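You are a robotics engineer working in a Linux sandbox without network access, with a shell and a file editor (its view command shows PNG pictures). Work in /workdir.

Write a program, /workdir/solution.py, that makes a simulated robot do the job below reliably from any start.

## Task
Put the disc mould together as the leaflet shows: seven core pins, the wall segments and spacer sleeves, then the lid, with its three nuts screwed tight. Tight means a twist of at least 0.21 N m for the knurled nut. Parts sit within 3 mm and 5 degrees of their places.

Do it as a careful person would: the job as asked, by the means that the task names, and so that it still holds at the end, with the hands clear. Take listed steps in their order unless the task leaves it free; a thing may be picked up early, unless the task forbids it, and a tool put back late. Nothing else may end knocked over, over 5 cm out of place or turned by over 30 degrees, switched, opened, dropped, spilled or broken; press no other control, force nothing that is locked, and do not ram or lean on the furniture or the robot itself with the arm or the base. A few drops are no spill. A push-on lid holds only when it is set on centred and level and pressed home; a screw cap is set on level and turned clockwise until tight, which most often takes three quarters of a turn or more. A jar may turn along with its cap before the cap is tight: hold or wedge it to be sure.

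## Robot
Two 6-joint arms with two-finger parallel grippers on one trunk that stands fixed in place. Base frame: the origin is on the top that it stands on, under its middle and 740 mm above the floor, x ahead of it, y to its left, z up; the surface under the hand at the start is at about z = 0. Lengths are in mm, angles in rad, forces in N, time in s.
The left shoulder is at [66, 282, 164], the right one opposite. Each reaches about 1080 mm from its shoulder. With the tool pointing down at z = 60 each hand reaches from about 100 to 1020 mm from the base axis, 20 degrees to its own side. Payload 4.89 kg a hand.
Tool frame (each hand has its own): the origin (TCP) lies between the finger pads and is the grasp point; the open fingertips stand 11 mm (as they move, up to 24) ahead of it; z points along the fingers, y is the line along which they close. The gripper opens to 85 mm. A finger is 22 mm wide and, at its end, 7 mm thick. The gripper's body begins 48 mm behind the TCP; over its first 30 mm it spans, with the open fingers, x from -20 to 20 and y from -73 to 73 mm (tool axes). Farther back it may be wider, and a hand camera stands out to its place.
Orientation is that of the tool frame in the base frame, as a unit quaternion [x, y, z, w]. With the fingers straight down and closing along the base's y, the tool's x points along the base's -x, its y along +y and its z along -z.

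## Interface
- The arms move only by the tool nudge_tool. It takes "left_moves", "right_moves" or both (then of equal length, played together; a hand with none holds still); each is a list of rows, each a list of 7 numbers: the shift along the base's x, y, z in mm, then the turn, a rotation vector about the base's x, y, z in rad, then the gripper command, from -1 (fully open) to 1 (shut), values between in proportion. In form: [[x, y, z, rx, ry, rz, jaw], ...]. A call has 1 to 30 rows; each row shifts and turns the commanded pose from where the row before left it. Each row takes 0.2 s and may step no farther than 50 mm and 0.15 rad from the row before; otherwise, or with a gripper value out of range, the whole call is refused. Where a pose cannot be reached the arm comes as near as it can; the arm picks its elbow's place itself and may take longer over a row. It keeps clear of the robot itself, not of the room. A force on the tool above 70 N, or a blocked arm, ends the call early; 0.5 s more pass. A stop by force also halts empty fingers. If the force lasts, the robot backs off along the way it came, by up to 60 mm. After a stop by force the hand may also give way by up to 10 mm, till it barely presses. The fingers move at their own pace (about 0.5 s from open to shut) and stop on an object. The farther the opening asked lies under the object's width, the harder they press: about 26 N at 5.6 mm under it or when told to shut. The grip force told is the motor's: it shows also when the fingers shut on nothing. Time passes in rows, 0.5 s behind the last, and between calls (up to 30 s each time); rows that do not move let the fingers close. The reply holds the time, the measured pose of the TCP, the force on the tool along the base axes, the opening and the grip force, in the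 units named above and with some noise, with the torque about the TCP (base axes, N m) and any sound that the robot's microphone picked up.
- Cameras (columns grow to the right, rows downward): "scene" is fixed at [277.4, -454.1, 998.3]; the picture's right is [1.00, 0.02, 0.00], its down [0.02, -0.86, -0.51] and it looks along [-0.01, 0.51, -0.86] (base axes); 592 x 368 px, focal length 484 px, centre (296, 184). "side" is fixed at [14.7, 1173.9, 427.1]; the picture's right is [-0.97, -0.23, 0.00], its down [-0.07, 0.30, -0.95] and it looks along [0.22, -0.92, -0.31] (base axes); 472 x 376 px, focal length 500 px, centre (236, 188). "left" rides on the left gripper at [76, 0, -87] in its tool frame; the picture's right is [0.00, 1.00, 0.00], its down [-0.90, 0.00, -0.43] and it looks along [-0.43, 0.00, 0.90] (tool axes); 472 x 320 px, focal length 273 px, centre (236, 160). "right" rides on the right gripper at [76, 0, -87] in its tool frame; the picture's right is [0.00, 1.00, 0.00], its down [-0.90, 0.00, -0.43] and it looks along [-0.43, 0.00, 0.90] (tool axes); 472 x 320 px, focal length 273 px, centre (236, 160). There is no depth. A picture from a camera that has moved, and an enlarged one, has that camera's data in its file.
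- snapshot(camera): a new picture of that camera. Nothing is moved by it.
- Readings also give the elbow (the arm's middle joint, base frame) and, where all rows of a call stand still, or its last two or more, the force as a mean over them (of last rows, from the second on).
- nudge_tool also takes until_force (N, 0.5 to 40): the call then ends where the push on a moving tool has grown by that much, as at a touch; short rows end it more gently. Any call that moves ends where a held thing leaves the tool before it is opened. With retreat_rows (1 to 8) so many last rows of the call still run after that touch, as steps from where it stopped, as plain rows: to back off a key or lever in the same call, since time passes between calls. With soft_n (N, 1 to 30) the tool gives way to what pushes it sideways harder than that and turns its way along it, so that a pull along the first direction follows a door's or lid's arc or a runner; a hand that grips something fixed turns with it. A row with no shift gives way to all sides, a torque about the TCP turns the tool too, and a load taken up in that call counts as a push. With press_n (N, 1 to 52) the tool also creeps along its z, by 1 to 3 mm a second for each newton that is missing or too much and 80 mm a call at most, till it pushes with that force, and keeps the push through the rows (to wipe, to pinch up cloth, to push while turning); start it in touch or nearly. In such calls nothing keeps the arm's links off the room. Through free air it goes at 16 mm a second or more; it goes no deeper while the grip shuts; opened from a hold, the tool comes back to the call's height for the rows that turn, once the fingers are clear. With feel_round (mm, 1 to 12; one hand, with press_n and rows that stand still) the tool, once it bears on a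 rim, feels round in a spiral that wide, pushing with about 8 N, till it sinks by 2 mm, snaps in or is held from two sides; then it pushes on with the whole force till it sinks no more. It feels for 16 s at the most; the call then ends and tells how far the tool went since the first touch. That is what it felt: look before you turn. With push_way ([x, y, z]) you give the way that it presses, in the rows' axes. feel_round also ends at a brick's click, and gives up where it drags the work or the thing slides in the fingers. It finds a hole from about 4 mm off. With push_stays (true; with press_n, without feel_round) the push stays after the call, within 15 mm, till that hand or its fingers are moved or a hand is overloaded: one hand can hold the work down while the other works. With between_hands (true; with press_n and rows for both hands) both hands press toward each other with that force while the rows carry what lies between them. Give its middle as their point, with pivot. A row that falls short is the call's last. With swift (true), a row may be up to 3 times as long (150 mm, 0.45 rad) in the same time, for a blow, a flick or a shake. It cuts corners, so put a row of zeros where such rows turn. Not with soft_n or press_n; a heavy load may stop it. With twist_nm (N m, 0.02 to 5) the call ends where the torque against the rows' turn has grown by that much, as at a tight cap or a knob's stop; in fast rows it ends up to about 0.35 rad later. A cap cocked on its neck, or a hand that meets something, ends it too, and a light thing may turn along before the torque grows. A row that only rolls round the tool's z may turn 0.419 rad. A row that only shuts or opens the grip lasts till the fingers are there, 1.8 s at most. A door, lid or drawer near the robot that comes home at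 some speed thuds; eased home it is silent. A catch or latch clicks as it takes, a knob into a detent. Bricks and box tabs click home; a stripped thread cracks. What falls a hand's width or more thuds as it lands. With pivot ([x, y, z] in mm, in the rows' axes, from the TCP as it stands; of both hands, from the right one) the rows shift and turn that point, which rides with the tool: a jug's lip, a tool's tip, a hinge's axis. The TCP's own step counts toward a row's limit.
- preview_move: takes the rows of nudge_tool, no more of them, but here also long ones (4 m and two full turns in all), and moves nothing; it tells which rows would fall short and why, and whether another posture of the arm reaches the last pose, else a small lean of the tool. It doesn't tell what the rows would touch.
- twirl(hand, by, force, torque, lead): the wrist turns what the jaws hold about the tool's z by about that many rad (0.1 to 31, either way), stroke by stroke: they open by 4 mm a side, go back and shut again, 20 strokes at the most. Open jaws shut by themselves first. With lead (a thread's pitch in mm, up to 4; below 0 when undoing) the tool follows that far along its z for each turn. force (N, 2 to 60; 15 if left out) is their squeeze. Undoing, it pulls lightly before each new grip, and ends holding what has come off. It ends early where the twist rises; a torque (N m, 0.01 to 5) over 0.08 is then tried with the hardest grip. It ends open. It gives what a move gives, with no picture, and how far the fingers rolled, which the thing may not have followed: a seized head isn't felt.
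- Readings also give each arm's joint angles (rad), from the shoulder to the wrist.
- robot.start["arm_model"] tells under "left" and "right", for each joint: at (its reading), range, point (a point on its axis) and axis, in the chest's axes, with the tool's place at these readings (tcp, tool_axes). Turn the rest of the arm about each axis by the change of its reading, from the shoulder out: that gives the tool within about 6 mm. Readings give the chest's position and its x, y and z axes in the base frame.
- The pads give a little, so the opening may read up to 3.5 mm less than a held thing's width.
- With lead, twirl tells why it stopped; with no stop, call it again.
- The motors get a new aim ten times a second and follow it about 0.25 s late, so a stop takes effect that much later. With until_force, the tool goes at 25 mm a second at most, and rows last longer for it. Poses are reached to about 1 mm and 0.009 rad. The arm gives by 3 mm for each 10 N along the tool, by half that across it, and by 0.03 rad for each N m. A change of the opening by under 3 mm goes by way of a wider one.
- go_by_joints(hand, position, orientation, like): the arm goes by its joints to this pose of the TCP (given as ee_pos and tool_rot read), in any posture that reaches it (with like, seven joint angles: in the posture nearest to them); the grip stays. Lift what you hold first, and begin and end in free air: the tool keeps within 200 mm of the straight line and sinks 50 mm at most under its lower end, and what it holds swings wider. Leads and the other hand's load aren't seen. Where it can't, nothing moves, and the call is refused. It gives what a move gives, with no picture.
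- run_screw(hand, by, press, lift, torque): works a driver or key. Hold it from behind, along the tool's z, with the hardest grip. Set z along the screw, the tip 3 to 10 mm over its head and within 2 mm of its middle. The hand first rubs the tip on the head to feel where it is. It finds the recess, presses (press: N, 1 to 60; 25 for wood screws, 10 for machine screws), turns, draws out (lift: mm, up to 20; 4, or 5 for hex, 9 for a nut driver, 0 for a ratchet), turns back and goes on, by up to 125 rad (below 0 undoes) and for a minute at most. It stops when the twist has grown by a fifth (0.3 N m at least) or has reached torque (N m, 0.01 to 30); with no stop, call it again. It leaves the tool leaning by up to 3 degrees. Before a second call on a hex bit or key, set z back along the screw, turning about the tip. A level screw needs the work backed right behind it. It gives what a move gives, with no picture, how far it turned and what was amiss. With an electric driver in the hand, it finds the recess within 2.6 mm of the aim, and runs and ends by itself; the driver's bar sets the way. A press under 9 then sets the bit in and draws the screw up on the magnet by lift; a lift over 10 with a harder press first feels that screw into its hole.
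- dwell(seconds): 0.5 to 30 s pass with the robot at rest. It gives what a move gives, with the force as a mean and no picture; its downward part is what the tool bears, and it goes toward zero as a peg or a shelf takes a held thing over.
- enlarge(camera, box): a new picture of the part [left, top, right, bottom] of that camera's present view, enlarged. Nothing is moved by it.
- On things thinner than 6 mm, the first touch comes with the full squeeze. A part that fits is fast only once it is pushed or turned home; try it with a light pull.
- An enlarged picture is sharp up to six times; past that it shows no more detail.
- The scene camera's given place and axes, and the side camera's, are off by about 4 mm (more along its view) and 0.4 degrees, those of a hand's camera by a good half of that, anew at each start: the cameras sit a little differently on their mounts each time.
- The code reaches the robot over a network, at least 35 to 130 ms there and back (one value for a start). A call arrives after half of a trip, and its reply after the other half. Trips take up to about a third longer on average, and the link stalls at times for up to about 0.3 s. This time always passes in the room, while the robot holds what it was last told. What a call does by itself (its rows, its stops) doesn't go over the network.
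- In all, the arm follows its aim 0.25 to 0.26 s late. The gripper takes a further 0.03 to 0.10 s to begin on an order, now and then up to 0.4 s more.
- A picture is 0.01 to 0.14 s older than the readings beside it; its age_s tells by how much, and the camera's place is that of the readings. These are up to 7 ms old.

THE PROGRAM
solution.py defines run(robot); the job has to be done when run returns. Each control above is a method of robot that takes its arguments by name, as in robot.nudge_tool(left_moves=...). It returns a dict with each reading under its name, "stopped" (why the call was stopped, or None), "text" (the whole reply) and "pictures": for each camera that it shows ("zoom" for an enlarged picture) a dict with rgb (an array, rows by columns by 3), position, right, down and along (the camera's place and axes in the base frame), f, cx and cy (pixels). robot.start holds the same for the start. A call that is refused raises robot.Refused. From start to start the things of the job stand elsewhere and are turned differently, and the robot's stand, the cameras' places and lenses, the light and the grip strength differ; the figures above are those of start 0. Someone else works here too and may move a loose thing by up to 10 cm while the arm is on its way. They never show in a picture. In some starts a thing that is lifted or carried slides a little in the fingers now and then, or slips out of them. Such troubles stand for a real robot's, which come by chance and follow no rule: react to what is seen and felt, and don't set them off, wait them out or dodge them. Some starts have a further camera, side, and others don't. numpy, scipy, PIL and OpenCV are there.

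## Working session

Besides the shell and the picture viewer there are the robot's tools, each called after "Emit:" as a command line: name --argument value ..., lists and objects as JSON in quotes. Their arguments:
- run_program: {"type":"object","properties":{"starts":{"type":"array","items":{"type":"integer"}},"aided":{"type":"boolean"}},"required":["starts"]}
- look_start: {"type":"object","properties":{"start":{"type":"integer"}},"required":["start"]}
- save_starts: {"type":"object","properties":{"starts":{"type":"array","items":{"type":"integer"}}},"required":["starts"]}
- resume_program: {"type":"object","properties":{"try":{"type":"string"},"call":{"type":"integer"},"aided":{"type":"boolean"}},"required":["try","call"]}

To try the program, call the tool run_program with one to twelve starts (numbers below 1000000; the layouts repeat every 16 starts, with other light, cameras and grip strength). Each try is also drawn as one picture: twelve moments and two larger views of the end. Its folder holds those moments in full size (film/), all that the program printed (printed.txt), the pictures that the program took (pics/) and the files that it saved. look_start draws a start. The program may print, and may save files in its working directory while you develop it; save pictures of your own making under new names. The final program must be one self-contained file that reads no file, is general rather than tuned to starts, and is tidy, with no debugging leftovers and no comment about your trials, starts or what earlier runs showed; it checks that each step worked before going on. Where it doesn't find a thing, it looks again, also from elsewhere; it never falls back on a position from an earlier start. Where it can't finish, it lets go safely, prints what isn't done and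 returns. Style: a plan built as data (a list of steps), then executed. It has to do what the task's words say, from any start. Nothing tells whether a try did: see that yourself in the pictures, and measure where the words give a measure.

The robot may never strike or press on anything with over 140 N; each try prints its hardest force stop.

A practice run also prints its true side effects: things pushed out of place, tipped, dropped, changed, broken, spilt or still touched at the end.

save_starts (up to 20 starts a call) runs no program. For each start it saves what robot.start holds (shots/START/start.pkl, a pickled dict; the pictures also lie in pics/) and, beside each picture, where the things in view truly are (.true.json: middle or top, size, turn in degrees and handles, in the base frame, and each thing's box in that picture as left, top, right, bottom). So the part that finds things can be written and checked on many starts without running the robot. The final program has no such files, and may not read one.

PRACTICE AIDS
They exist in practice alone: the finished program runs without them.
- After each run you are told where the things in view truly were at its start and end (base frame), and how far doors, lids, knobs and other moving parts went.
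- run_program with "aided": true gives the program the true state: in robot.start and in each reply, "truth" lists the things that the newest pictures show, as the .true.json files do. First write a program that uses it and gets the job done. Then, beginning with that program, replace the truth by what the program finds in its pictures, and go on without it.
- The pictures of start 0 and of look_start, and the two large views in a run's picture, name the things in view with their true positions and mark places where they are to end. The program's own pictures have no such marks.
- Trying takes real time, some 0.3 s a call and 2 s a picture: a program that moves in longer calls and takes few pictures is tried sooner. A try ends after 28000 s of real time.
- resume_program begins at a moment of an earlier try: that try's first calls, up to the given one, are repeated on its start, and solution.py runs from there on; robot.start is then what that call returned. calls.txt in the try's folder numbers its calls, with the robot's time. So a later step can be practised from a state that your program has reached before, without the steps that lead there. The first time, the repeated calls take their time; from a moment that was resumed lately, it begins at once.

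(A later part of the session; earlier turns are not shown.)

Emit:
run_program --starts '[48,49,50,51,52,53,54,55,56,57,58,59]'

```text
start 48: the program ran to its end; ended at 1419 s after 500 calls; force stops 0; side effects: none; picture: runs/021_start48/film.png
truly, at the start (base frame, mm): core pin middle [255.0, 14.0, 32.0], turned 90.0 degrees; core pin middle [255.0, -24.0, 32.0], turned 90.0 degrees; core pin middle [255.0, -100.0, 32.0], turned 90.0 degrees; core pin middle [255.0, -176.0, 32.0], turned 90.0 degrees; wall segment middle [380.0, -49.0, 18.0], turned 139.0 degrees; spacer sleeve middle [193.0, -12.0, 18.0], turned 31.0 degrees; wall segment middle [109.0, -125.0, 18.0], turned 63.0 degrees; spacer sleeve middle [401.0, -186.0, 18.0], turned -110.0 degrees; wall segment middle [555.0, -136.0, 18.0], turned 136.0 degrees; spacer sleeve middle [518.0, 103.0, 18.0], turned -46.0 degrees; mould lid middle [409.0, 453.0, 19.0], turned 92.0 degrees; knurled nut middle [233.0, 99.0, 8.0], turned 102.0 degrees; knurled nut middle [214.0, 301.0, 8.0], turned -180.0 degrees; knurled nut middle [358.0, 613.0, 8.0], turned 19.0 degrees; leaflet middle [659.0, 231.0, 133.0], turned -91.0 degrees
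truly, at the end (base frame, mm): core pin middle [380.0, 200.0, 31.0], turned 90.0 degrees; core pin middle [380.0, 238.0, 31.0], turned 105.0 degrees; core pin middle [347.0, 219.0, 31.0], turned 106.0 degrees; core pin middle [347.0, 181.0, 31.0], turned 127.0 degrees; core pin middle [380.0, 162.0, 31.0], turned 105.0 degrees; core pin middle [413.0, 181.0, 31.0], turned 135.0 degrees; wall segment middle [443.0, 200.0, 32.0], turned -90.0 degrees; spacer sleeve middle [323.0, 298.0, 32.0], turned 83.0 degrees; wall segment middle [347.0, 145.0, 32.0], turned 150.0 degrees; spacer sleeve middle [324.0, 102.0, 32.0], turned -53.0 degrees; wall segment middle [348.0, 255.0, 32.0], turned 30.0 degrees; spacer sleeve middle [493.0, 201.0, 32.0], turned -76.0 degrees; mould lid middle [371.0, 216.0, 69.0], turned 30.0 degrees; knurled nut middle [493.0, 200.0, 64.0], turned 99.0 degrees; knurled nut middle [323.0, 298.0, 64.0], turned 141.0 degrees; knurled nut middle [323.0, 102.0, 64.0], turned -96.0 degrees
fit pin 5: a pin slipped out of the right hand
fit sleeve 3: a sleeve slipped out of the right hand
nut 1 is down and holds a twist of 0.33 N m
nut 2 is down and holds a twist of 0.33 N m
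nut 3 is down and holds a twist of 0.33 N m
The mould is together and its nuts are tight.

start 49: the program ran to its end; ended at 1878 s after 669 calls; force stops 0; side effects: none; picture: runs/021_start49/film.png
truly, at the start (base frame, mm): core pin middle [205.0, -236.0, 32.0], turned 90.0 degrees; core pin middle [205.0, -274.0, 32.0], turned 90.0 degrees; core pin middle [205.0, -312.0, 32.0], turned 90.0 degrees; core pin middle [205.0, -350.0, 32.0], turned 90.0 degrees; core pin middle [205.0, -388.0, 32.0], turned 90.0 degrees; core pin middle [205.0, -426.0, 32.0], turned 90.0 degrees; core pin middle [205.0, -464.0, 32.0], turned 90.0 degrees; wall segment middle [-10.0, -184.0, 18.0], turned -60.0 degrees; spacer sleeve middle [263.0, -220.0, 18.0], turned -7.0 degrees; wall segment middle [371.0, -349.0, 18.0], turned 138.0 degrees; spacer sleeve middle [289.0, -523.0, 18.0], turned -176.0 degrees; wall segment middle [557.0, -386.0, 18.0], turned -42.0 degrees; spacer sleeve middle [265.0, -277.0, 18.0], turned -128.0 degrees; mould lid middle [380.0, 172.0, 19.0], turned 87.0 degrees; knurled nut middle [111.0, -65.0, 8.0], turned -23.0 degrees; knurled nut middle [72.0, 141.0, 8.0], turned 75.0 degrees
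truly, at the end (base frame, mm): core pin middle [330.0, -50.0, 31.0], turned 100.0 degrees; core pin middle [363.0, -31.0, 31.0], turned 79.0 degrees; core pin middle [330.0, -12.0, 31.0], turned 122.0 degrees; core pin middle [297.0, -31.0, 31.0], turned 135.0 degrees; core pin middle [297.0, -69.0, 31.0], turned 135.0 degrees; core pin middle [330.0, -88.0, 31.0], turned 180.0 degrees; core pin middle [363.0, -69.0, 31.0], turned 150.0 degrees; wall segment middle [299.0, 6.0, 32.0], turned 29.0 degrees; spacer sleeve middle [443.0, -51.0, 32.0], turned -22.0 degrees; wall segment middle [394.0, -50.0, 32.0], turned -90.0 degrees; spacer sleeve middle [273.0, -148.0, 32.0], turned -54.0 degrees; wall segment middle [297.0, -105.0, 32.0], turned 150.0 degrees; spacer sleeve middle [274.0, 48.0, 32.0], turned -7.0 degrees; mould lid middle [320.0, -33.0, 69.0], turned 30.0 degrees; knurled nut middle [443.0, -50.0, 64.0], turned -131.0 degrees; knurled nut middle [274.0, -148.0, 64.0], turned -12.0 degrees
fit pin 1: a pin slipped out of the right hand
fit pin 2: a pin slipped out of the left hand
fit segment 2: a segment slipped out of the right hand
fit segment 3: a segment slipped out of the right hand
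nut 1 is down and holds a twist of 0.33 N m
nut 2 is down and holds a twist of 0.33 N m
nut 3 is down and holds a twist of 0.33 N m
The mould is together and its nuts are tight.

start 50: the program ran to its end; ended at 1346 s after 471 calls; force stops 0; side effects: none; picture: runs/021_start50/film.png
truly, at the start (base frame, mm): core pin middle [255.0, -86.0, 32.0], turned 90.0 degrees; core pin middle [255.0, -124.0, 32.0], turned 90.0 degrees; core pin middle [255.0, -162.0, 32.0], turned 90.0 degrees; core pin middle [255.0, -200.0, 32.0], turned 90.0 degrees; core pin middle [255.0, -238.0, 32.0], turned 90.0 degrees; core pin middle [255.0, -276.0, 32.0], turned 90.0 degrees; core pin middle [255.0, -314.0, 32.0], turned 90.0 degrees; wall segment middle [121.0, -110.0, 18.0], turned 56.0 degrees; spacer sleeve middle [237.0, -403.0, 18.0], turned 46.0 degrees; wall segment middle [382.0, -390.0, 18.0], turned -11.0 degrees; spacer sleeve middle [644.0, -288.0, 18.0], turned 143.0 degrees; wall segment middle [366.0, -205.0, 18.0], turned -60.0 degrees; spacer sleeve middle [310.0, -56.0, 18.0], turned 33.0 degrees; mould lid middle [460.0, 481.0, 19.0], turned 51.0 degrees; knurled nut middle [195.0, 39.0, 8.0], turned -68.0 degrees; knurled nut middle [385.0, 291.0, 8.0], turned -72.0 degrees
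truly, at the end (base frame, mm): core pin middle [380.0, 100.0, 31.0], turned 90.0 degrees; core pin middle [413.0, 119.0, 31.0], turned 90.0 degrees; core pin middle [380.0, 138.0, 31.0], turned 105.0 degrees; core pin middle [347.0, 119.0, 31.0], turned 105.0 degrees; core pin middle [347.0, 81.0, 31.0], turned 90.0 degrees; core pin middle [380.0, 62.0, 31.0], turned 105.0 degrees; core pin middle [413.0, 81.0, 31.0], turned -150.0 degrees; wall segment middle [347.0, 156.0, 32.0], turned 31.0 degrees; spacer sleeve middle [324.0, 3.0, 32.0], turned 6.0 degrees; wall segment middle [347.0, 45.0, 32.0], turned 150.0 degrees; wall segment middle [444.0, 100.0, 32.0], turned -90.0 degrees; spacer sleeve middle [493.0, 100.0, 32.0], turned -14.0 degrees; mould lid middle [370.0, 117.0, 69.0], turned 30.0 degrees; knurled nut middle [323.0, 2.0, 64.0], turned -107.0 degrees; knurled nut middle [493.0, 100.0, 64.0], turned -120.0 degrees; knurled nut middle [324.0, 198.0, 64.0], turned 110.0 degrees
nut 1 is down and holds a twist of 0.33 N m
nut 2 is down and holds a twist of 0.33 N m
nut 3 is down and holds a twist of 0.33 N m
The mould is together and its nuts are tight.

start 51: the program ran to its end; ended at 1559 s after 530 calls; force stops 0; side effects: none; picture: runs/021_start51/film.png
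truly, at the start (base frame, mm): core pin middle [205.0, -262.0, 32.0], turned 90.0 degrees; wall segment middle [24.0, -205.0, 18.0], turned -92.0 degrees; spacer sleeve middle [283.0, -152.0, 18.0], turned -87.0 degrees; wall segment middle [526.0, -498.0, 18.0], turned -48.0 degrees; spacer sleeve middle [285.0, -283.0, 18.0], turned -48.0 degrees; wall segment middle [410.0, -304.0, 18.0], turned 17.0 degrees; spacer sleeve middle [169.0, -318.0, 18.0], turned 103.0 degrees; mould lid middle [265.0, 384.0, 19.0], turned 90.0 degrees; knurled nut middle [156.0, 131.0, 8.0], turned -8.0 degrees; knurled nut middle [302.0, 178.0, 8.0], turned 39.0 degrees; knurled nut middle [83.0, 115.0, 8.0], turned 174.0 degrees; leaflet middle [581.0, -1.0, 133.0], turned -91.0 degrees
truly, at the end (base frame, mm): core pin middle [330.0, 0.0, 31.0], turned 90.0 degrees; core pin middle [363.0, 19.0, 31.0], turned 90.0 degrees; core pin middle [330.0, 38.0, 31.0], turned -165.0 degrees; wall segment middle [299.0, 56.0, 32.0], turned 29.0 degrees; spacer sleeve middle [443.0, 0.0, 32.0], turned -160.0 degrees; wall segment middle [298.0, -56.0, 32.0], turned 150.0 degrees; spacer sleeve middle [273.0, 97.0, 32.0], turned 72.0 degrees; wall segment middle [394.0, -1.0, 32.0], turned -91.0 degrees; spacer sleeve middle [273.0, -97.0, 32.0], turned -23.0 degrees; mould lid middle [320.0, 16.0, 69.0], turned 30.0 degrees; knurled nut middle [273.0, 98.0, 64.0], turned -36.0 degrees; knurled nut middle [443.0, 0.0, 64.0], turned -23.0 degrees; knurled nut middle [274.0, -98.0, 64.0], turned 76.0 degrees
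fit sleeve 3: a sleeve was not between the fingers
nut 1 is down and holds a twist of 0.33 N m
nut 2 is down and holds a twist of 0.33 N m
nut 3 is down and holds a twist of 0.33 N m
The mould is together and its nuts are tight.

start 52: the program ran to its end; ended at 1383 s after 487 calls; force stops 0; side effects: none; picture: runs/021_start52/film.png
truly, at the start (base frame, mm): core pin middle [255.0, -86.0, 32.0], turned 90.0 degrees; core pin middle [255.0, -124.0, 32.0], turned 90.0 degrees; core pin middle [255.0, -162.0, 32.0], turned 90.0 degrees; core pin middle [255.0, -200.0, 32.0], turned 90.0 degrees; core pin middle [255.0, -238.0, 32.0], turned 90.0 degrees; core pin middle [255.0, -276.0, 32.0], turned 90.0 degrees; core pin middle [255.0, -314.0, 32.0], turned 90.0 degrees; wall segment middle [396.0, -143.0, 18.0], turned -68.0 degrees; spacer sleeve middle [403.0, -268.0, 18.0], turned -67.0 degrees; wall segment middle [367.0, -376.0, 18.0], turned 34.0 degrees; spacer sleeve middle [229.0, 35.0, 18.0], turned 29.0 degrees; wall segment middle [560.0, -196.0, 18.0], turned -2.0 degrees; spacer sleeve middle [523.0, -25.0, 18.0], turned 127.0 degrees; mould lid middle [449.0, 503.0, 19.0], turned -17.0 degrees; knurled nut middle [240.0, 252.0, 8.0], turned -3.0 degrees; knurled nut middle [342.0, 300.0, 8.0], turned 175.0 degrees
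truly, at the end (base frame, mm): core pin middle [380.0, 100.0, 31.0], turned 90.0 degrees; core pin middle [413.0, 119.0, 31.0], turned 89.0 degrees; core pin middle [380.0, 138.0, 31.0], turned 105.0 degrees; core pin middle [347.0, 119.0, 31.0], turned 105.0 degrees; core pin middle [347.0, 81.0, 31.0], turned 90.0 degrees; core pin middle [380.0, 62.0, 31.0], turned 104.0 degrees; core pin middle [413.0, 81.0, 31.0], turned -150.0 degrees; wall segment middle [444.0, 101.0, 32.0], turned -90.0 degrees; spacer sleeve middle [323.0, 3.0, 32.0], turned -39.0 degrees; wall segment middle [346.0, 45.0, 32.0], turned 149.0 degrees; spacer sleeve middle [323.0, 199.0, 32.0], turned 99.0 degrees; wall segment middle [349.0, 156.0, 32.0], turned 29.0 degrees; spacer sleeve middle [492.0, 100.0, 32.0], turned 97.0 degrees; mould lid middle [398.0, 100.0, 69.0], turned -90.0 degrees; knurled nut middle [323.0, 198.0, 64.0], turned -22.0 degrees; knurled nut middle [493.0, 100.0, 64.0], turned 129.0 degrees
fit sleeve 3: a sleeve was not between the fingers
nut 1 is down and holds a twist of 0.33 N m
nut 2 is down and holds a twist of 0.33 N m
nut 3 is down and holds a twist of 0.33 N m
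The mould is together and its nuts are tight.

start 53: the program ran to its end; ended at 1440 s after 509 calls; force stops 0; side effects: none; picture: runs/021_start53/film.png
truly, at the start (base frame, mm): core pin middle [255.0, -186.0, 32.0], turned 90.0 degrees; core pin middle [255.0, -224.0, 32.0], turned 90.0 degrees; core pin middle [255.0, -262.0, 32.0], turned 90.0 degrees; core pin middle [255.0, -300.0, 32.0], turned 90.0 degrees; core pin middle [255.0, -338.0, 32.0], turned 90.0 degrees; core pin middle [255.0, -376.0, 32.0], turned 90.0 degrees; core pin middle [255.0, -414.0, 32.0], turned 90.0 degrees; wall segment middle [363.0, -346.0, 18.0], turned -83.0 degrees; spacer sleeve middle [181.0, -374.0, 18.0], turned -30.0 degrees; wall segment middle [105.0, -175.0, 18.0], turned 63.0 degrees; spacer sleeve middle [452.0, -407.0, 18.0], turned 77.0 degrees; wall segment middle [373.0, -181.0, 18.0], turned 147.0 degrees; spacer sleeve middle [487.0, -145.0, 18.0], turned -124.0 degrees; mould lid middle [301.0, 398.0, 19.0], turned 33.0 degrees; knurled nut middle [156.0, 208.0, 8.0], turned -70.0 degrees; knurled nut middle [336.0, 205.0, 8.0], turned 139.0 degrees
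truly, at the end (base frame, mm): core pin middle [380.0, 0.0, 31.0], turned 89.0 degrees; core pin middle [413.0, 19.0, 31.0], turned 75.0 degrees; core pin middle [380.0, 38.0, 31.0], turned 105.0 degrees; core pin middle [347.0, 19.0, 31.0], turned -165.0 degrees; core pin middle [380.0, -38.0, 31.0], turned 105.0 degrees; core pin middle [413.0, -19.0, 31.0], turned 105.0 degrees; wall segment middle [348.0, -55.0, 32.0], turned 150.0 degrees; spacer sleeve middle [323.0, 97.0, 32.0], turned 51.0 degrees; wall segment middle [348.0, 56.0, 32.0], turned 30.0 degrees; spacer sleeve middle [323.0, -97.0, 32.0], turned 152.0 degrees; wall segment middle [444.0, 1.0, 32.0], turned -90.0 degrees; spacer sleeve middle [494.0, 0.0, 32.0], turned -81.0 degrees; mould lid middle [370.0, 16.0, 69.0], turned 30.0 degrees; knurled nut middle [324.0, -98.0, 64.0], turned -139.0 degrees; knurled nut middle [493.0, 0.0, 64.0], turned 74.0 degrees; knurled nut middle [323.0, 98.0, 64.0], turned -147.0 degrees
fit sleeve 1: a sleeve was not between the fingers
nut 1 is down and holds a twist of 0.33 N m
nut 2 is down and holds a twist of 0.33 N m
nut 3 is down and holds a twist of 0.33 N m
The mould is together and its nuts are tight.

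start 54: the program ran to its end; ended at 1330 s after 472 calls; force stops 0; side effects: none; picture: runs/021_start54/film.png
truly, at the start (base frame, mm): core pin middle [255.0, -36.0, 32.0], turned 90.0 degrees; core pin middle [255.0, -74.0, 32.0], turned 90.0 degrees; core pin middle [255.0, -112.0, 32.0], turned 90.0 degrees; core pin middle [255.0, -150.0, 32.0], turned 90.0 degrees; core pin middle [255.0, -188.0, 32.0], turned 90.0 degrees; core pin middle [255.0, -226.0, 32.0], turned 90.0 degrees; core pin middle [255.0, -264.0, 32.0], turned 90.0 degrees; wall segment middle [344.0, -155.0, 18.0], turned 84.0 degrees; spacer sleeve middle [15.0, -90.0, 18.0], turned -35.0 degrees; wall segment middle [433.0, -148.0, 18.0], turned -97.0 degrees; spacer sleeve middle [337.0, -368.0, 18.0], turned -33.0 degrees; wall segment middle [579.0, -223.0, 18.0], turned 0.0 degrees; spacer sleeve middle [187.0, -71.0, 18.0], turned -43.0 degrees; mould lid middle [459.0, 556.0, 19.0], turned -101.0 degrees; knurled nut middle [255.0, 323.0, 8.0], turned -136.0 degrees; knurled nut middle [489.0, 260.0, 8.0], turned 17.0 degrees
truly, at the end (base frame, mm): core pin middle [380.0, 150.0, 31.0], turned 90.0 degrees; core pin middle [413.0, 169.0, 31.0], turned 90.0 degrees; core pin middle [380.0, 188.0, 31.0], turned 105.0 degrees; core pin middle [347.0, 169.0, 31.0], turned 105.0 degrees; core pin middle [347.0, 131.0, 31.0], turned 90.0 degrees; core pin middle [380.0, 112.0, 31.0], turned 105.0 degrees; core pin middle [413.0, 131.0, 31.0], turned 150.0 degrees; wall segment middle [444.0, 150.0, 32.0], turned -90.0 degrees; spacer sleeve middle [324.0, 248.0, 32.0], turned -20.0 degrees; wall segment middle [349.0, 205.0, 32.0], turned 29.0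 degrees; spacer sleeve middle [324.0, 53.0, 32.0], turned 38.0 degrees; wall segment middle [347.0, 95.0, 32.0], turned 150.0 degrees; spacer sleeve middle [493.0, 150.0, 32.0], turned -72.0 degrees; mould lid middle [370.0, 134.0, 69.0], turned 150.0 degrees; knurled nut middle [324.0, 248.0, 64.0], turned -161.0 degrees; knurled nut middle [493.0, 150.0, 64.0], turned -62.0 degrees
nut 1 is down and holds a twist of 0.33 N m
nut 2 is down and holds a twist of 0.33 N m
nut 3 is down and holds a twist of 0.33 N m
The mould is together and its nuts are tight.

start 55: the program ran to its end; ended at 1795 s after 901 calls; force stops 0; side effects: none; picture: runs/021_start55/film.png
truly, at the start (base frame, mm): core pin middle [255.0, -86.0, 32.0], turned 90.0 degrees; core pin middle [255.0, -124.0, 32.0], turned 90.0 degrees; core pin middle [255.0, -162.0, 32.0], turned 90.0 degrees; core pin middle [255.0, -200.0, 32.0], turned 90.0 degrees; core pin middle [255.0, -238.0, 32.0], turned 90.0 degrees; core pin middle [255.0, -276.0, 32.0], turned 90.0 degrees; core pin middle [255.0, -314.0, 32.0], turned 90.0 degrees; wall segment middle [371.0, -377.0, 18.0], turned -37.0 degrees; spacer sleeve middle [320.0, -152.0, 18.0], turned -81.0 degrees; wall segment middle [403.0, -182.0, 18.0], turned -90.0 degrees; spacer sleeve middle [579.0, -188.0, 18.0], turned -35.0 degrees; wall segment middle [486.0, -155.0, 18.0], turned -87.0 degrees; spacer sleeve middle [57.0, -140.0, 18.0], turned -29.0 degrees; mould lid middle [441.0, 469.0, 19.0], turned 164.0 degrees; knurled nut middle [107.0, 183.0, 8.0], turned -125.0 degrees; knurled nut middle [250.0, 208.0, 8.0], turned 153.0 degrees
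truly, at the end (base frame, mm): core pin middle [380.0, 100.0, 31.0], turned 90.0 degrees; core pin middle [413.0, 119.0, 31.0], turned 90.0 degrees; core pin middle [380.0, 138.0, 31.0], turned 105.0 degrees; core pin middle [347.0, 119.0, 31.0], turned 105.0 degrees; core pin middle [347.0, 81.0, 31.0], turned 90.0 degrees; core pin middle [380.0, 62.0, 31.0], turned 105.0 degrees; core pin middle [413.0, 81.0, 31.0], turned -152.0 degrees; wall segment middle [348.0, 156.0, 32.0], turned 30.0 degrees; spacer sleeve middle [492.0, 100.0, 32.0], turned -97.0 degrees; wall segment middle [444.0, 100.0, 32.0], turned -89.0 degrees; spacer sleeve middle [324.0, 3.0, 32.0], turned 64.0 degrees; wall segment middle [348.0, 43.0, 35.0], turned -29.0 degrees; spacer sleeve middle [324.0, 198.0, 32.0], turned -60.0 degrees; mould lid middle [549.0, 524.0, 19.0], turned -151.0 degrees; knurled nut middle [107.0, 183.0, 8.0], turned -125.0 degrees; knurled nut middle [250.0, 208.0, 8.0], turned 153.0 degrees
fit segment 2: a segment slipped out of the right hand
fit sleeve 1: a sleeve slipped out of the right hand
fit sleeve 2: a sleeve slipped out of the right hand
fit sleeve 2: a sleeve slipped out of the left hand
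fit lid 1: the lid does not go in
fit lid 1: the lid does not go in
fit lid 1: the lid does not go in
fit lid 1: the lid does not go in
fit lid 1: the lid does not go in
fit lid 1: the lid does not go in
fit lid 1: a lid slipped out of the left hand
fit lid 1: the lid does not go in
fit lid 1: a lid slipped out of the left hand
fit lid 1: the lid does not go in
Not done: fit lid 1, put nut 1 on, tighten nut 1, put nut 2 on, tighten nut 2, put nut 3 on, tighten nut 3

start 56: the program ran to its end; ended at 1308 s after 468 calls; force stops 0; side effects: none; picture: runs/021_start56/film.png
truly, at the start (base frame, mm): core pin middle [255.0, -286.0, 32.0], turned 90.0 degrees; core pin middle [255.0, -324.0, 32.0], turned 90.0 degrees; core pin middle [255.0, -362.0, 32.0], turned 90.0 degrees; core pin middle [255.0, -400.0, 32.0], turned 90.0 degrees; core pin middle [255.0, -438.0, 32.0], turned 90.0 degrees; core pin middle [255.0, -476.0, 32.0], turned 90.0 degrees; core pin middle [255.0, -514.0, 32.0], turned 90.0 degrees; wall segment middle [411.0, -385.0, 18.0], turned -82.0 degrees; spacer sleeve middle [519.0, -260.0, 18.0], turned 107.0 degrees; wall segment middle [89.0, -158.0, 18.0], turned 100.0 degrees; spacer sleeve middle [311.0, -502.0, 18.0], turned 22.0 degrees; wall segment middle [383.0, -644.0, 18.0], turned -43.0 degrees; spacer sleeve middle [454.0, -256.0, 18.0], turned -114.0 degrees; mould lid middle [390.0, 154.0, 19.0], turned 103.0 degrees; knurled nut middle [138.0, -12.0, 8.0], turned 16.0 degrees; knurled nut middle [89.0, 201.0, 8.0], turned -124.0 degrees
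truly, at the end (base frame, mm): core pin middle [380.0, -100.0, 31.0], turned 165.0 degrees; wall segment middle [444.0, -101.0, 32.0], turned -90.0 degrees; spacer sleeve middle [493.0, -101.0, 32.0], turned 126.0 degrees; wall segment middle [348.0, -45.0, 32.0], turned 30.0 degrees; spacer sleeve middle [324.0, -198.0, 32.0], turned 113.0 degrees; wall segment middle [347.0, -155.0, 32.0], turned 149.0 degrees; spacer sleeve middle [323.0, -2.0, 32.0], turned -8.0 degrees; mould lid middle [371.0, -83.0, 69.0], turned 30.0 degrees; knurled nut middle [493.0, -100.0, 64.0], turned -48.0 degrees; knurled nut middle [324.0, -198.0, 64.0], turned 147.0 degrees; knurled nut middle [324.0, -2.0, 64.0], turned 22.0 degrees
nut 1 is down and holds a twist of 0.33 N m
nut 2 is down and holds a twist of 0.33 N m
nut 3 is down and holds a twist of 0.33 N m
The mould is together and its nuts are tight.

start 57: the program ran to its end; ended at 1382 s after 480 calls; force stops 0; side effects: none; picture: runs/021_start57/film.png
truly, at the start (base frame, mm): core pin middle [255.0, -386.0, 32.0], turned 90.0 degrees; core pin middle [255.0, -424.0, 32.0], turned 90.0 degrees; core pin middle [255.0, -462.0, 32.0], turned 90.0 degrees; core pin middle [255.0, -500.0, 32.0], turned 90.0 degrees; core pin middle [255.0, -538.0, 32.0], turned 90.0 degrees; core pin middle [255.0, -576.0, 32.0], turned 90.0 degrees; core pin middle [255.0, -614.0, 32.0], turned 90.0 degrees; wall segment middle [214.0, -147.0, 18.0], turned -105.0 degrees; spacer sleeve middle [47.0, -587.0, 18.0], turned 34.0 degrees; wall segment middle [392.0, -456.0, 18.0], turned 87.0 degrees; spacer sleeve middle [468.0, -646.0, 18.0], turned -126.0 degrees; wall segment middle [637.0, -490.0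, 18.0], turned 11.0 degrees; spacer sleeve middle [469.0, -536.0, 18.0], turned -139.0 degrees; mould lid middle [409.0, 118.0, 19.0], turned -105.0 degrees; knurled nut middle [184.0, -393.0, 8.0], turned -117.0 degrees; knurled nut middle [214.0, 154.0, 8.0], turned -25.0 degrees
truly, at the end (base frame, mm): core pin middle [380.0, -200.0, 31.0], turned 105.0 degrees; core pin middle [413.0, -181.0, 31.0], turned 106.0 degrees; core pin middle [380.0, -162.0, 31.0], turned -59.0 degrees; core pin middle [347.0, -181.0, 31.0], turned -136.0 degrees; core pin middle [348.0, -219.0, 31.0], turned -121.0 degrees; core pin middle [380.0, -238.0, 31.0], turned 165.0 degrees; core pin middle [413.0, -219.0, 31.0], turned 165.0 degrees; wall segment middle [444.0, -200.0, 32.0], turned -90.0 degrees; spacer sleeve middle [323.0, -102.0, 32.0], turned 54.0 degrees; wall segment middle [349.0, -144.0, 32.0], turned 30.0 degrees; spacer sleeve middle [324.0, -298.0, 32.0], turned -36.0 degrees; wall segment middle [349.0, -256.0, 32.0], turned 150.0 degrees; spacer sleeve middle [493.0, -200.0, 32.0], turned -112.0 degrees; mould lid middle [399.0, -200.0, 69.0], turned -90.0 degrees; knurled nut middle [324.0, -298.0, 64.0], turned -36.0 degrees; knurled nut middle [324.0, -102.0, 64.0], turned -76.0 degrees
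nut 1 is down and holds a twist of 0.33 N m
nut 2 is down and holds a twist of 0.33 N m
nut 3 is down and holds a twist of 0.33 N m
The mould is together and its nuts are tight.

start 58: the program ran to its end; ended at 1672 s after 594 calls; force stops 0; side effects: none; picture: runs/021_start58/film.png
truly, at the start (base frame, mm): core pin middle [255.0, -186.0, 32.0], turned 90.0 degrees; core pin middle [255.0, -224.0, 32.0], turned 90.0 degrees; core pin middle [255.0, -262.0, 32.0], turned 90.0 degrees; core pin middle [255.0, -300.0, 32.0], turned 90.0 degrees; core pin middle [255.0, -338.0, 32.0], turned 90.0 degrees; core pin middle [255.0, -376.0, 32.0], turned 90.0 degrees; core pin middle [255.0, -414.0, 32.0], turned 90.0 degrees; wall segment middle [361.0, -470.0, 18.0], turned -26.0 degrees; spacer sleeve middle [185.0, -339.0, 18.0], turned -116.0 degrees; wall segment middle [464.0, -210.0, 18.0], turned -72.0 degrees; spacer sleeve middle [195.0, -413.0, 18.0], turned 16.0 degrees; wall segment middle [550.0, -478.0, 18.0], turned 153.0 degrees; spacer sleeve middle [371.0, -261.0, 18.0], turned 93.0 degrees; mould lid middle [382.0, 332.0, 19.0], turned 16.0 degrees; knurled nut middle [113.0, 113.0, 8.0], turned -51.0 degrees; knurled nut middle [65.0, 200.0, 8.0], turned -56.0 degrees
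truly, at the end (base frame, mm): core pin middle [380.0, 0.0, 31.0], turned 91.0 degrees; core pin middle [413.0, 19.0, 31.0], turned 90.0 degrees; core pin middle [380.0, 38.0, 31.0], turned 119.0 degrees; core pin middle [347.0, 19.0, 31.0], turned 105.0 degrees; core pin middle [347.0, -19.0, 31.0], turned -150.0 degrees; core pin middle [380.0, -38.0, 31.0], turned 104.0 degrees; core pin middle [413.0, -19.0, 31.0], turned 105.0 degrees; wall segment middle [349.0, 55.0, 32.0], turned 30.0 degrees; spacer sleeve middle [324.0, 98.0, 32.0], turned -69.0 degrees; wall segment middle [444.0, 0.0, 32.0], turned -90.0 degrees; spacer sleeve middle [324.0, -97.0, 32.0], turned 35.0 degrees; wall segment middle [349.0, -55.0, 32.0], turned 150.0 degrees; spacer sleeve middle [493.0, -1.0, 32.0], turned 92.0 degrees; mould lid middle [371.0, 17.0, 69.0], turned 30.0 degrees; knurled nut middle [493.0, 0.0, 64.0], turned -67.0 degrees; knurled nut middle [324.0, -98.0, 64.0], turned 147.0 degrees
fit segment 1: a segment slipped out of the left hand
nut 1 is down and holds a twist of 0.33 N m
put nut 2 on: a nut slipped out of the right hand
put nut 2 on: a nut slipped out of the right hand
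nut 2 is down and holds a twist of 0.33 N m
nut 3 is down and holds a twist of 0.33 N m
The mould is together and its nuts are tight.

start 59: the program ran to its end; ended at 1437 s after 490 calls; force stops 0; side effects: none; picture: runs/021_start59/film.png
truly, at the start (base frame, mm): core pin middle [255.0, -286.0, 32.0], turned 90.0 degrees; core pin middle [255.0, -324.0, 32.0], turned 90.0 degrees; core pin middle [255.0, -362.0, 32.0], turned 90.0 degrees; core pin middle [255.0, -400.0, 32.0], turned 90.0 degrees; core pin middle [255.0, -438.0, 32.0], turned 90.0 degrees; core pin middle [255.0, -476.0, 32.0], turned 90.0 degrees; core pin middle [255.0, -514.0, 32.0], turned 90.0 degrees; wall segment middle [92.0, -174.0, 18.0], turned 97.0 degrees; spacer sleeve middle [407.0, -583.0, 18.0], turned -135.0 degrees; wall segment middle [406.0, -371.0, 18.0], turned -91.0 degrees; spacer sleeve middle [344.0, -443.0, 18.0], turned -117.0 degrees; wall segment middle [524.0, -372.0, 18.0], turned -83.0 degrees; spacer sleeve middle [349.0, -558.0, 18.0], turned -170.0 degrees; mould lid middle [325.0, 202.0, 19.0], turned 91.0 degrees; knurled nut middle [301.0, 47.0, 8.0], turned -98.0 degrees; knurled nut middle [119.0, 23.0, 8.0], turned -27.0 degrees
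truly, at the end (base frame, mm): core pin middle [380.0, -100.0, 31.0], turned 75.0 degrees; core pin middle [413.0, -81.0, 31.0], turned 75.0 degrees; core pin middle [380.0, -62.0, 31.0], turned 105.0 degrees; core pin middle [347.0, -81.0, 31.0], turned 90.0 degrees; core pin middle [347.0, -119.0, 31.0], turned -60.0 degrees; core pin middle [380.0, -138.0, 31.0], turned 150.0 degrees; core pin middle [413.0, -119.0, 31.0], turned -149.0 degrees; wall segment middle [347.0, -45.0, 32.0], turned 30.0 degrees; spacer sleeve middle [324.0, -198.0, 32.0], turned -44.0 degrees; wall segment middle [444.0, -100.0, 32.0], turned -90.0 degrees; spacer sleeve middle [494.0, -100.0, 32.0], turned -68.0 degrees; wall segment middle [348.0, -156.0, 32.0], turned 150.0 degrees; spacer sleeve middle [324.0, -2.0, 32.0], turned -3.0 degrees; mould lid middle [371.0, -83.0, 69.0], turned 30.0 degrees; knurled nut middle [493.0, -100.0, 64.0], turned 172.0 degrees; knurled nut middle [324.0, -198.0, 64.0], turned 159.0 degrees
fit sleeve 1: a sleeve was not between the fingers
nut 1 is down and holds a twist of 0.33 N m
nut 2 is down and holds a twist of 0.33 N m
nut 3 is down and holds a twist of 0.26 N m
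The mould is together and its nuts are tight.
```

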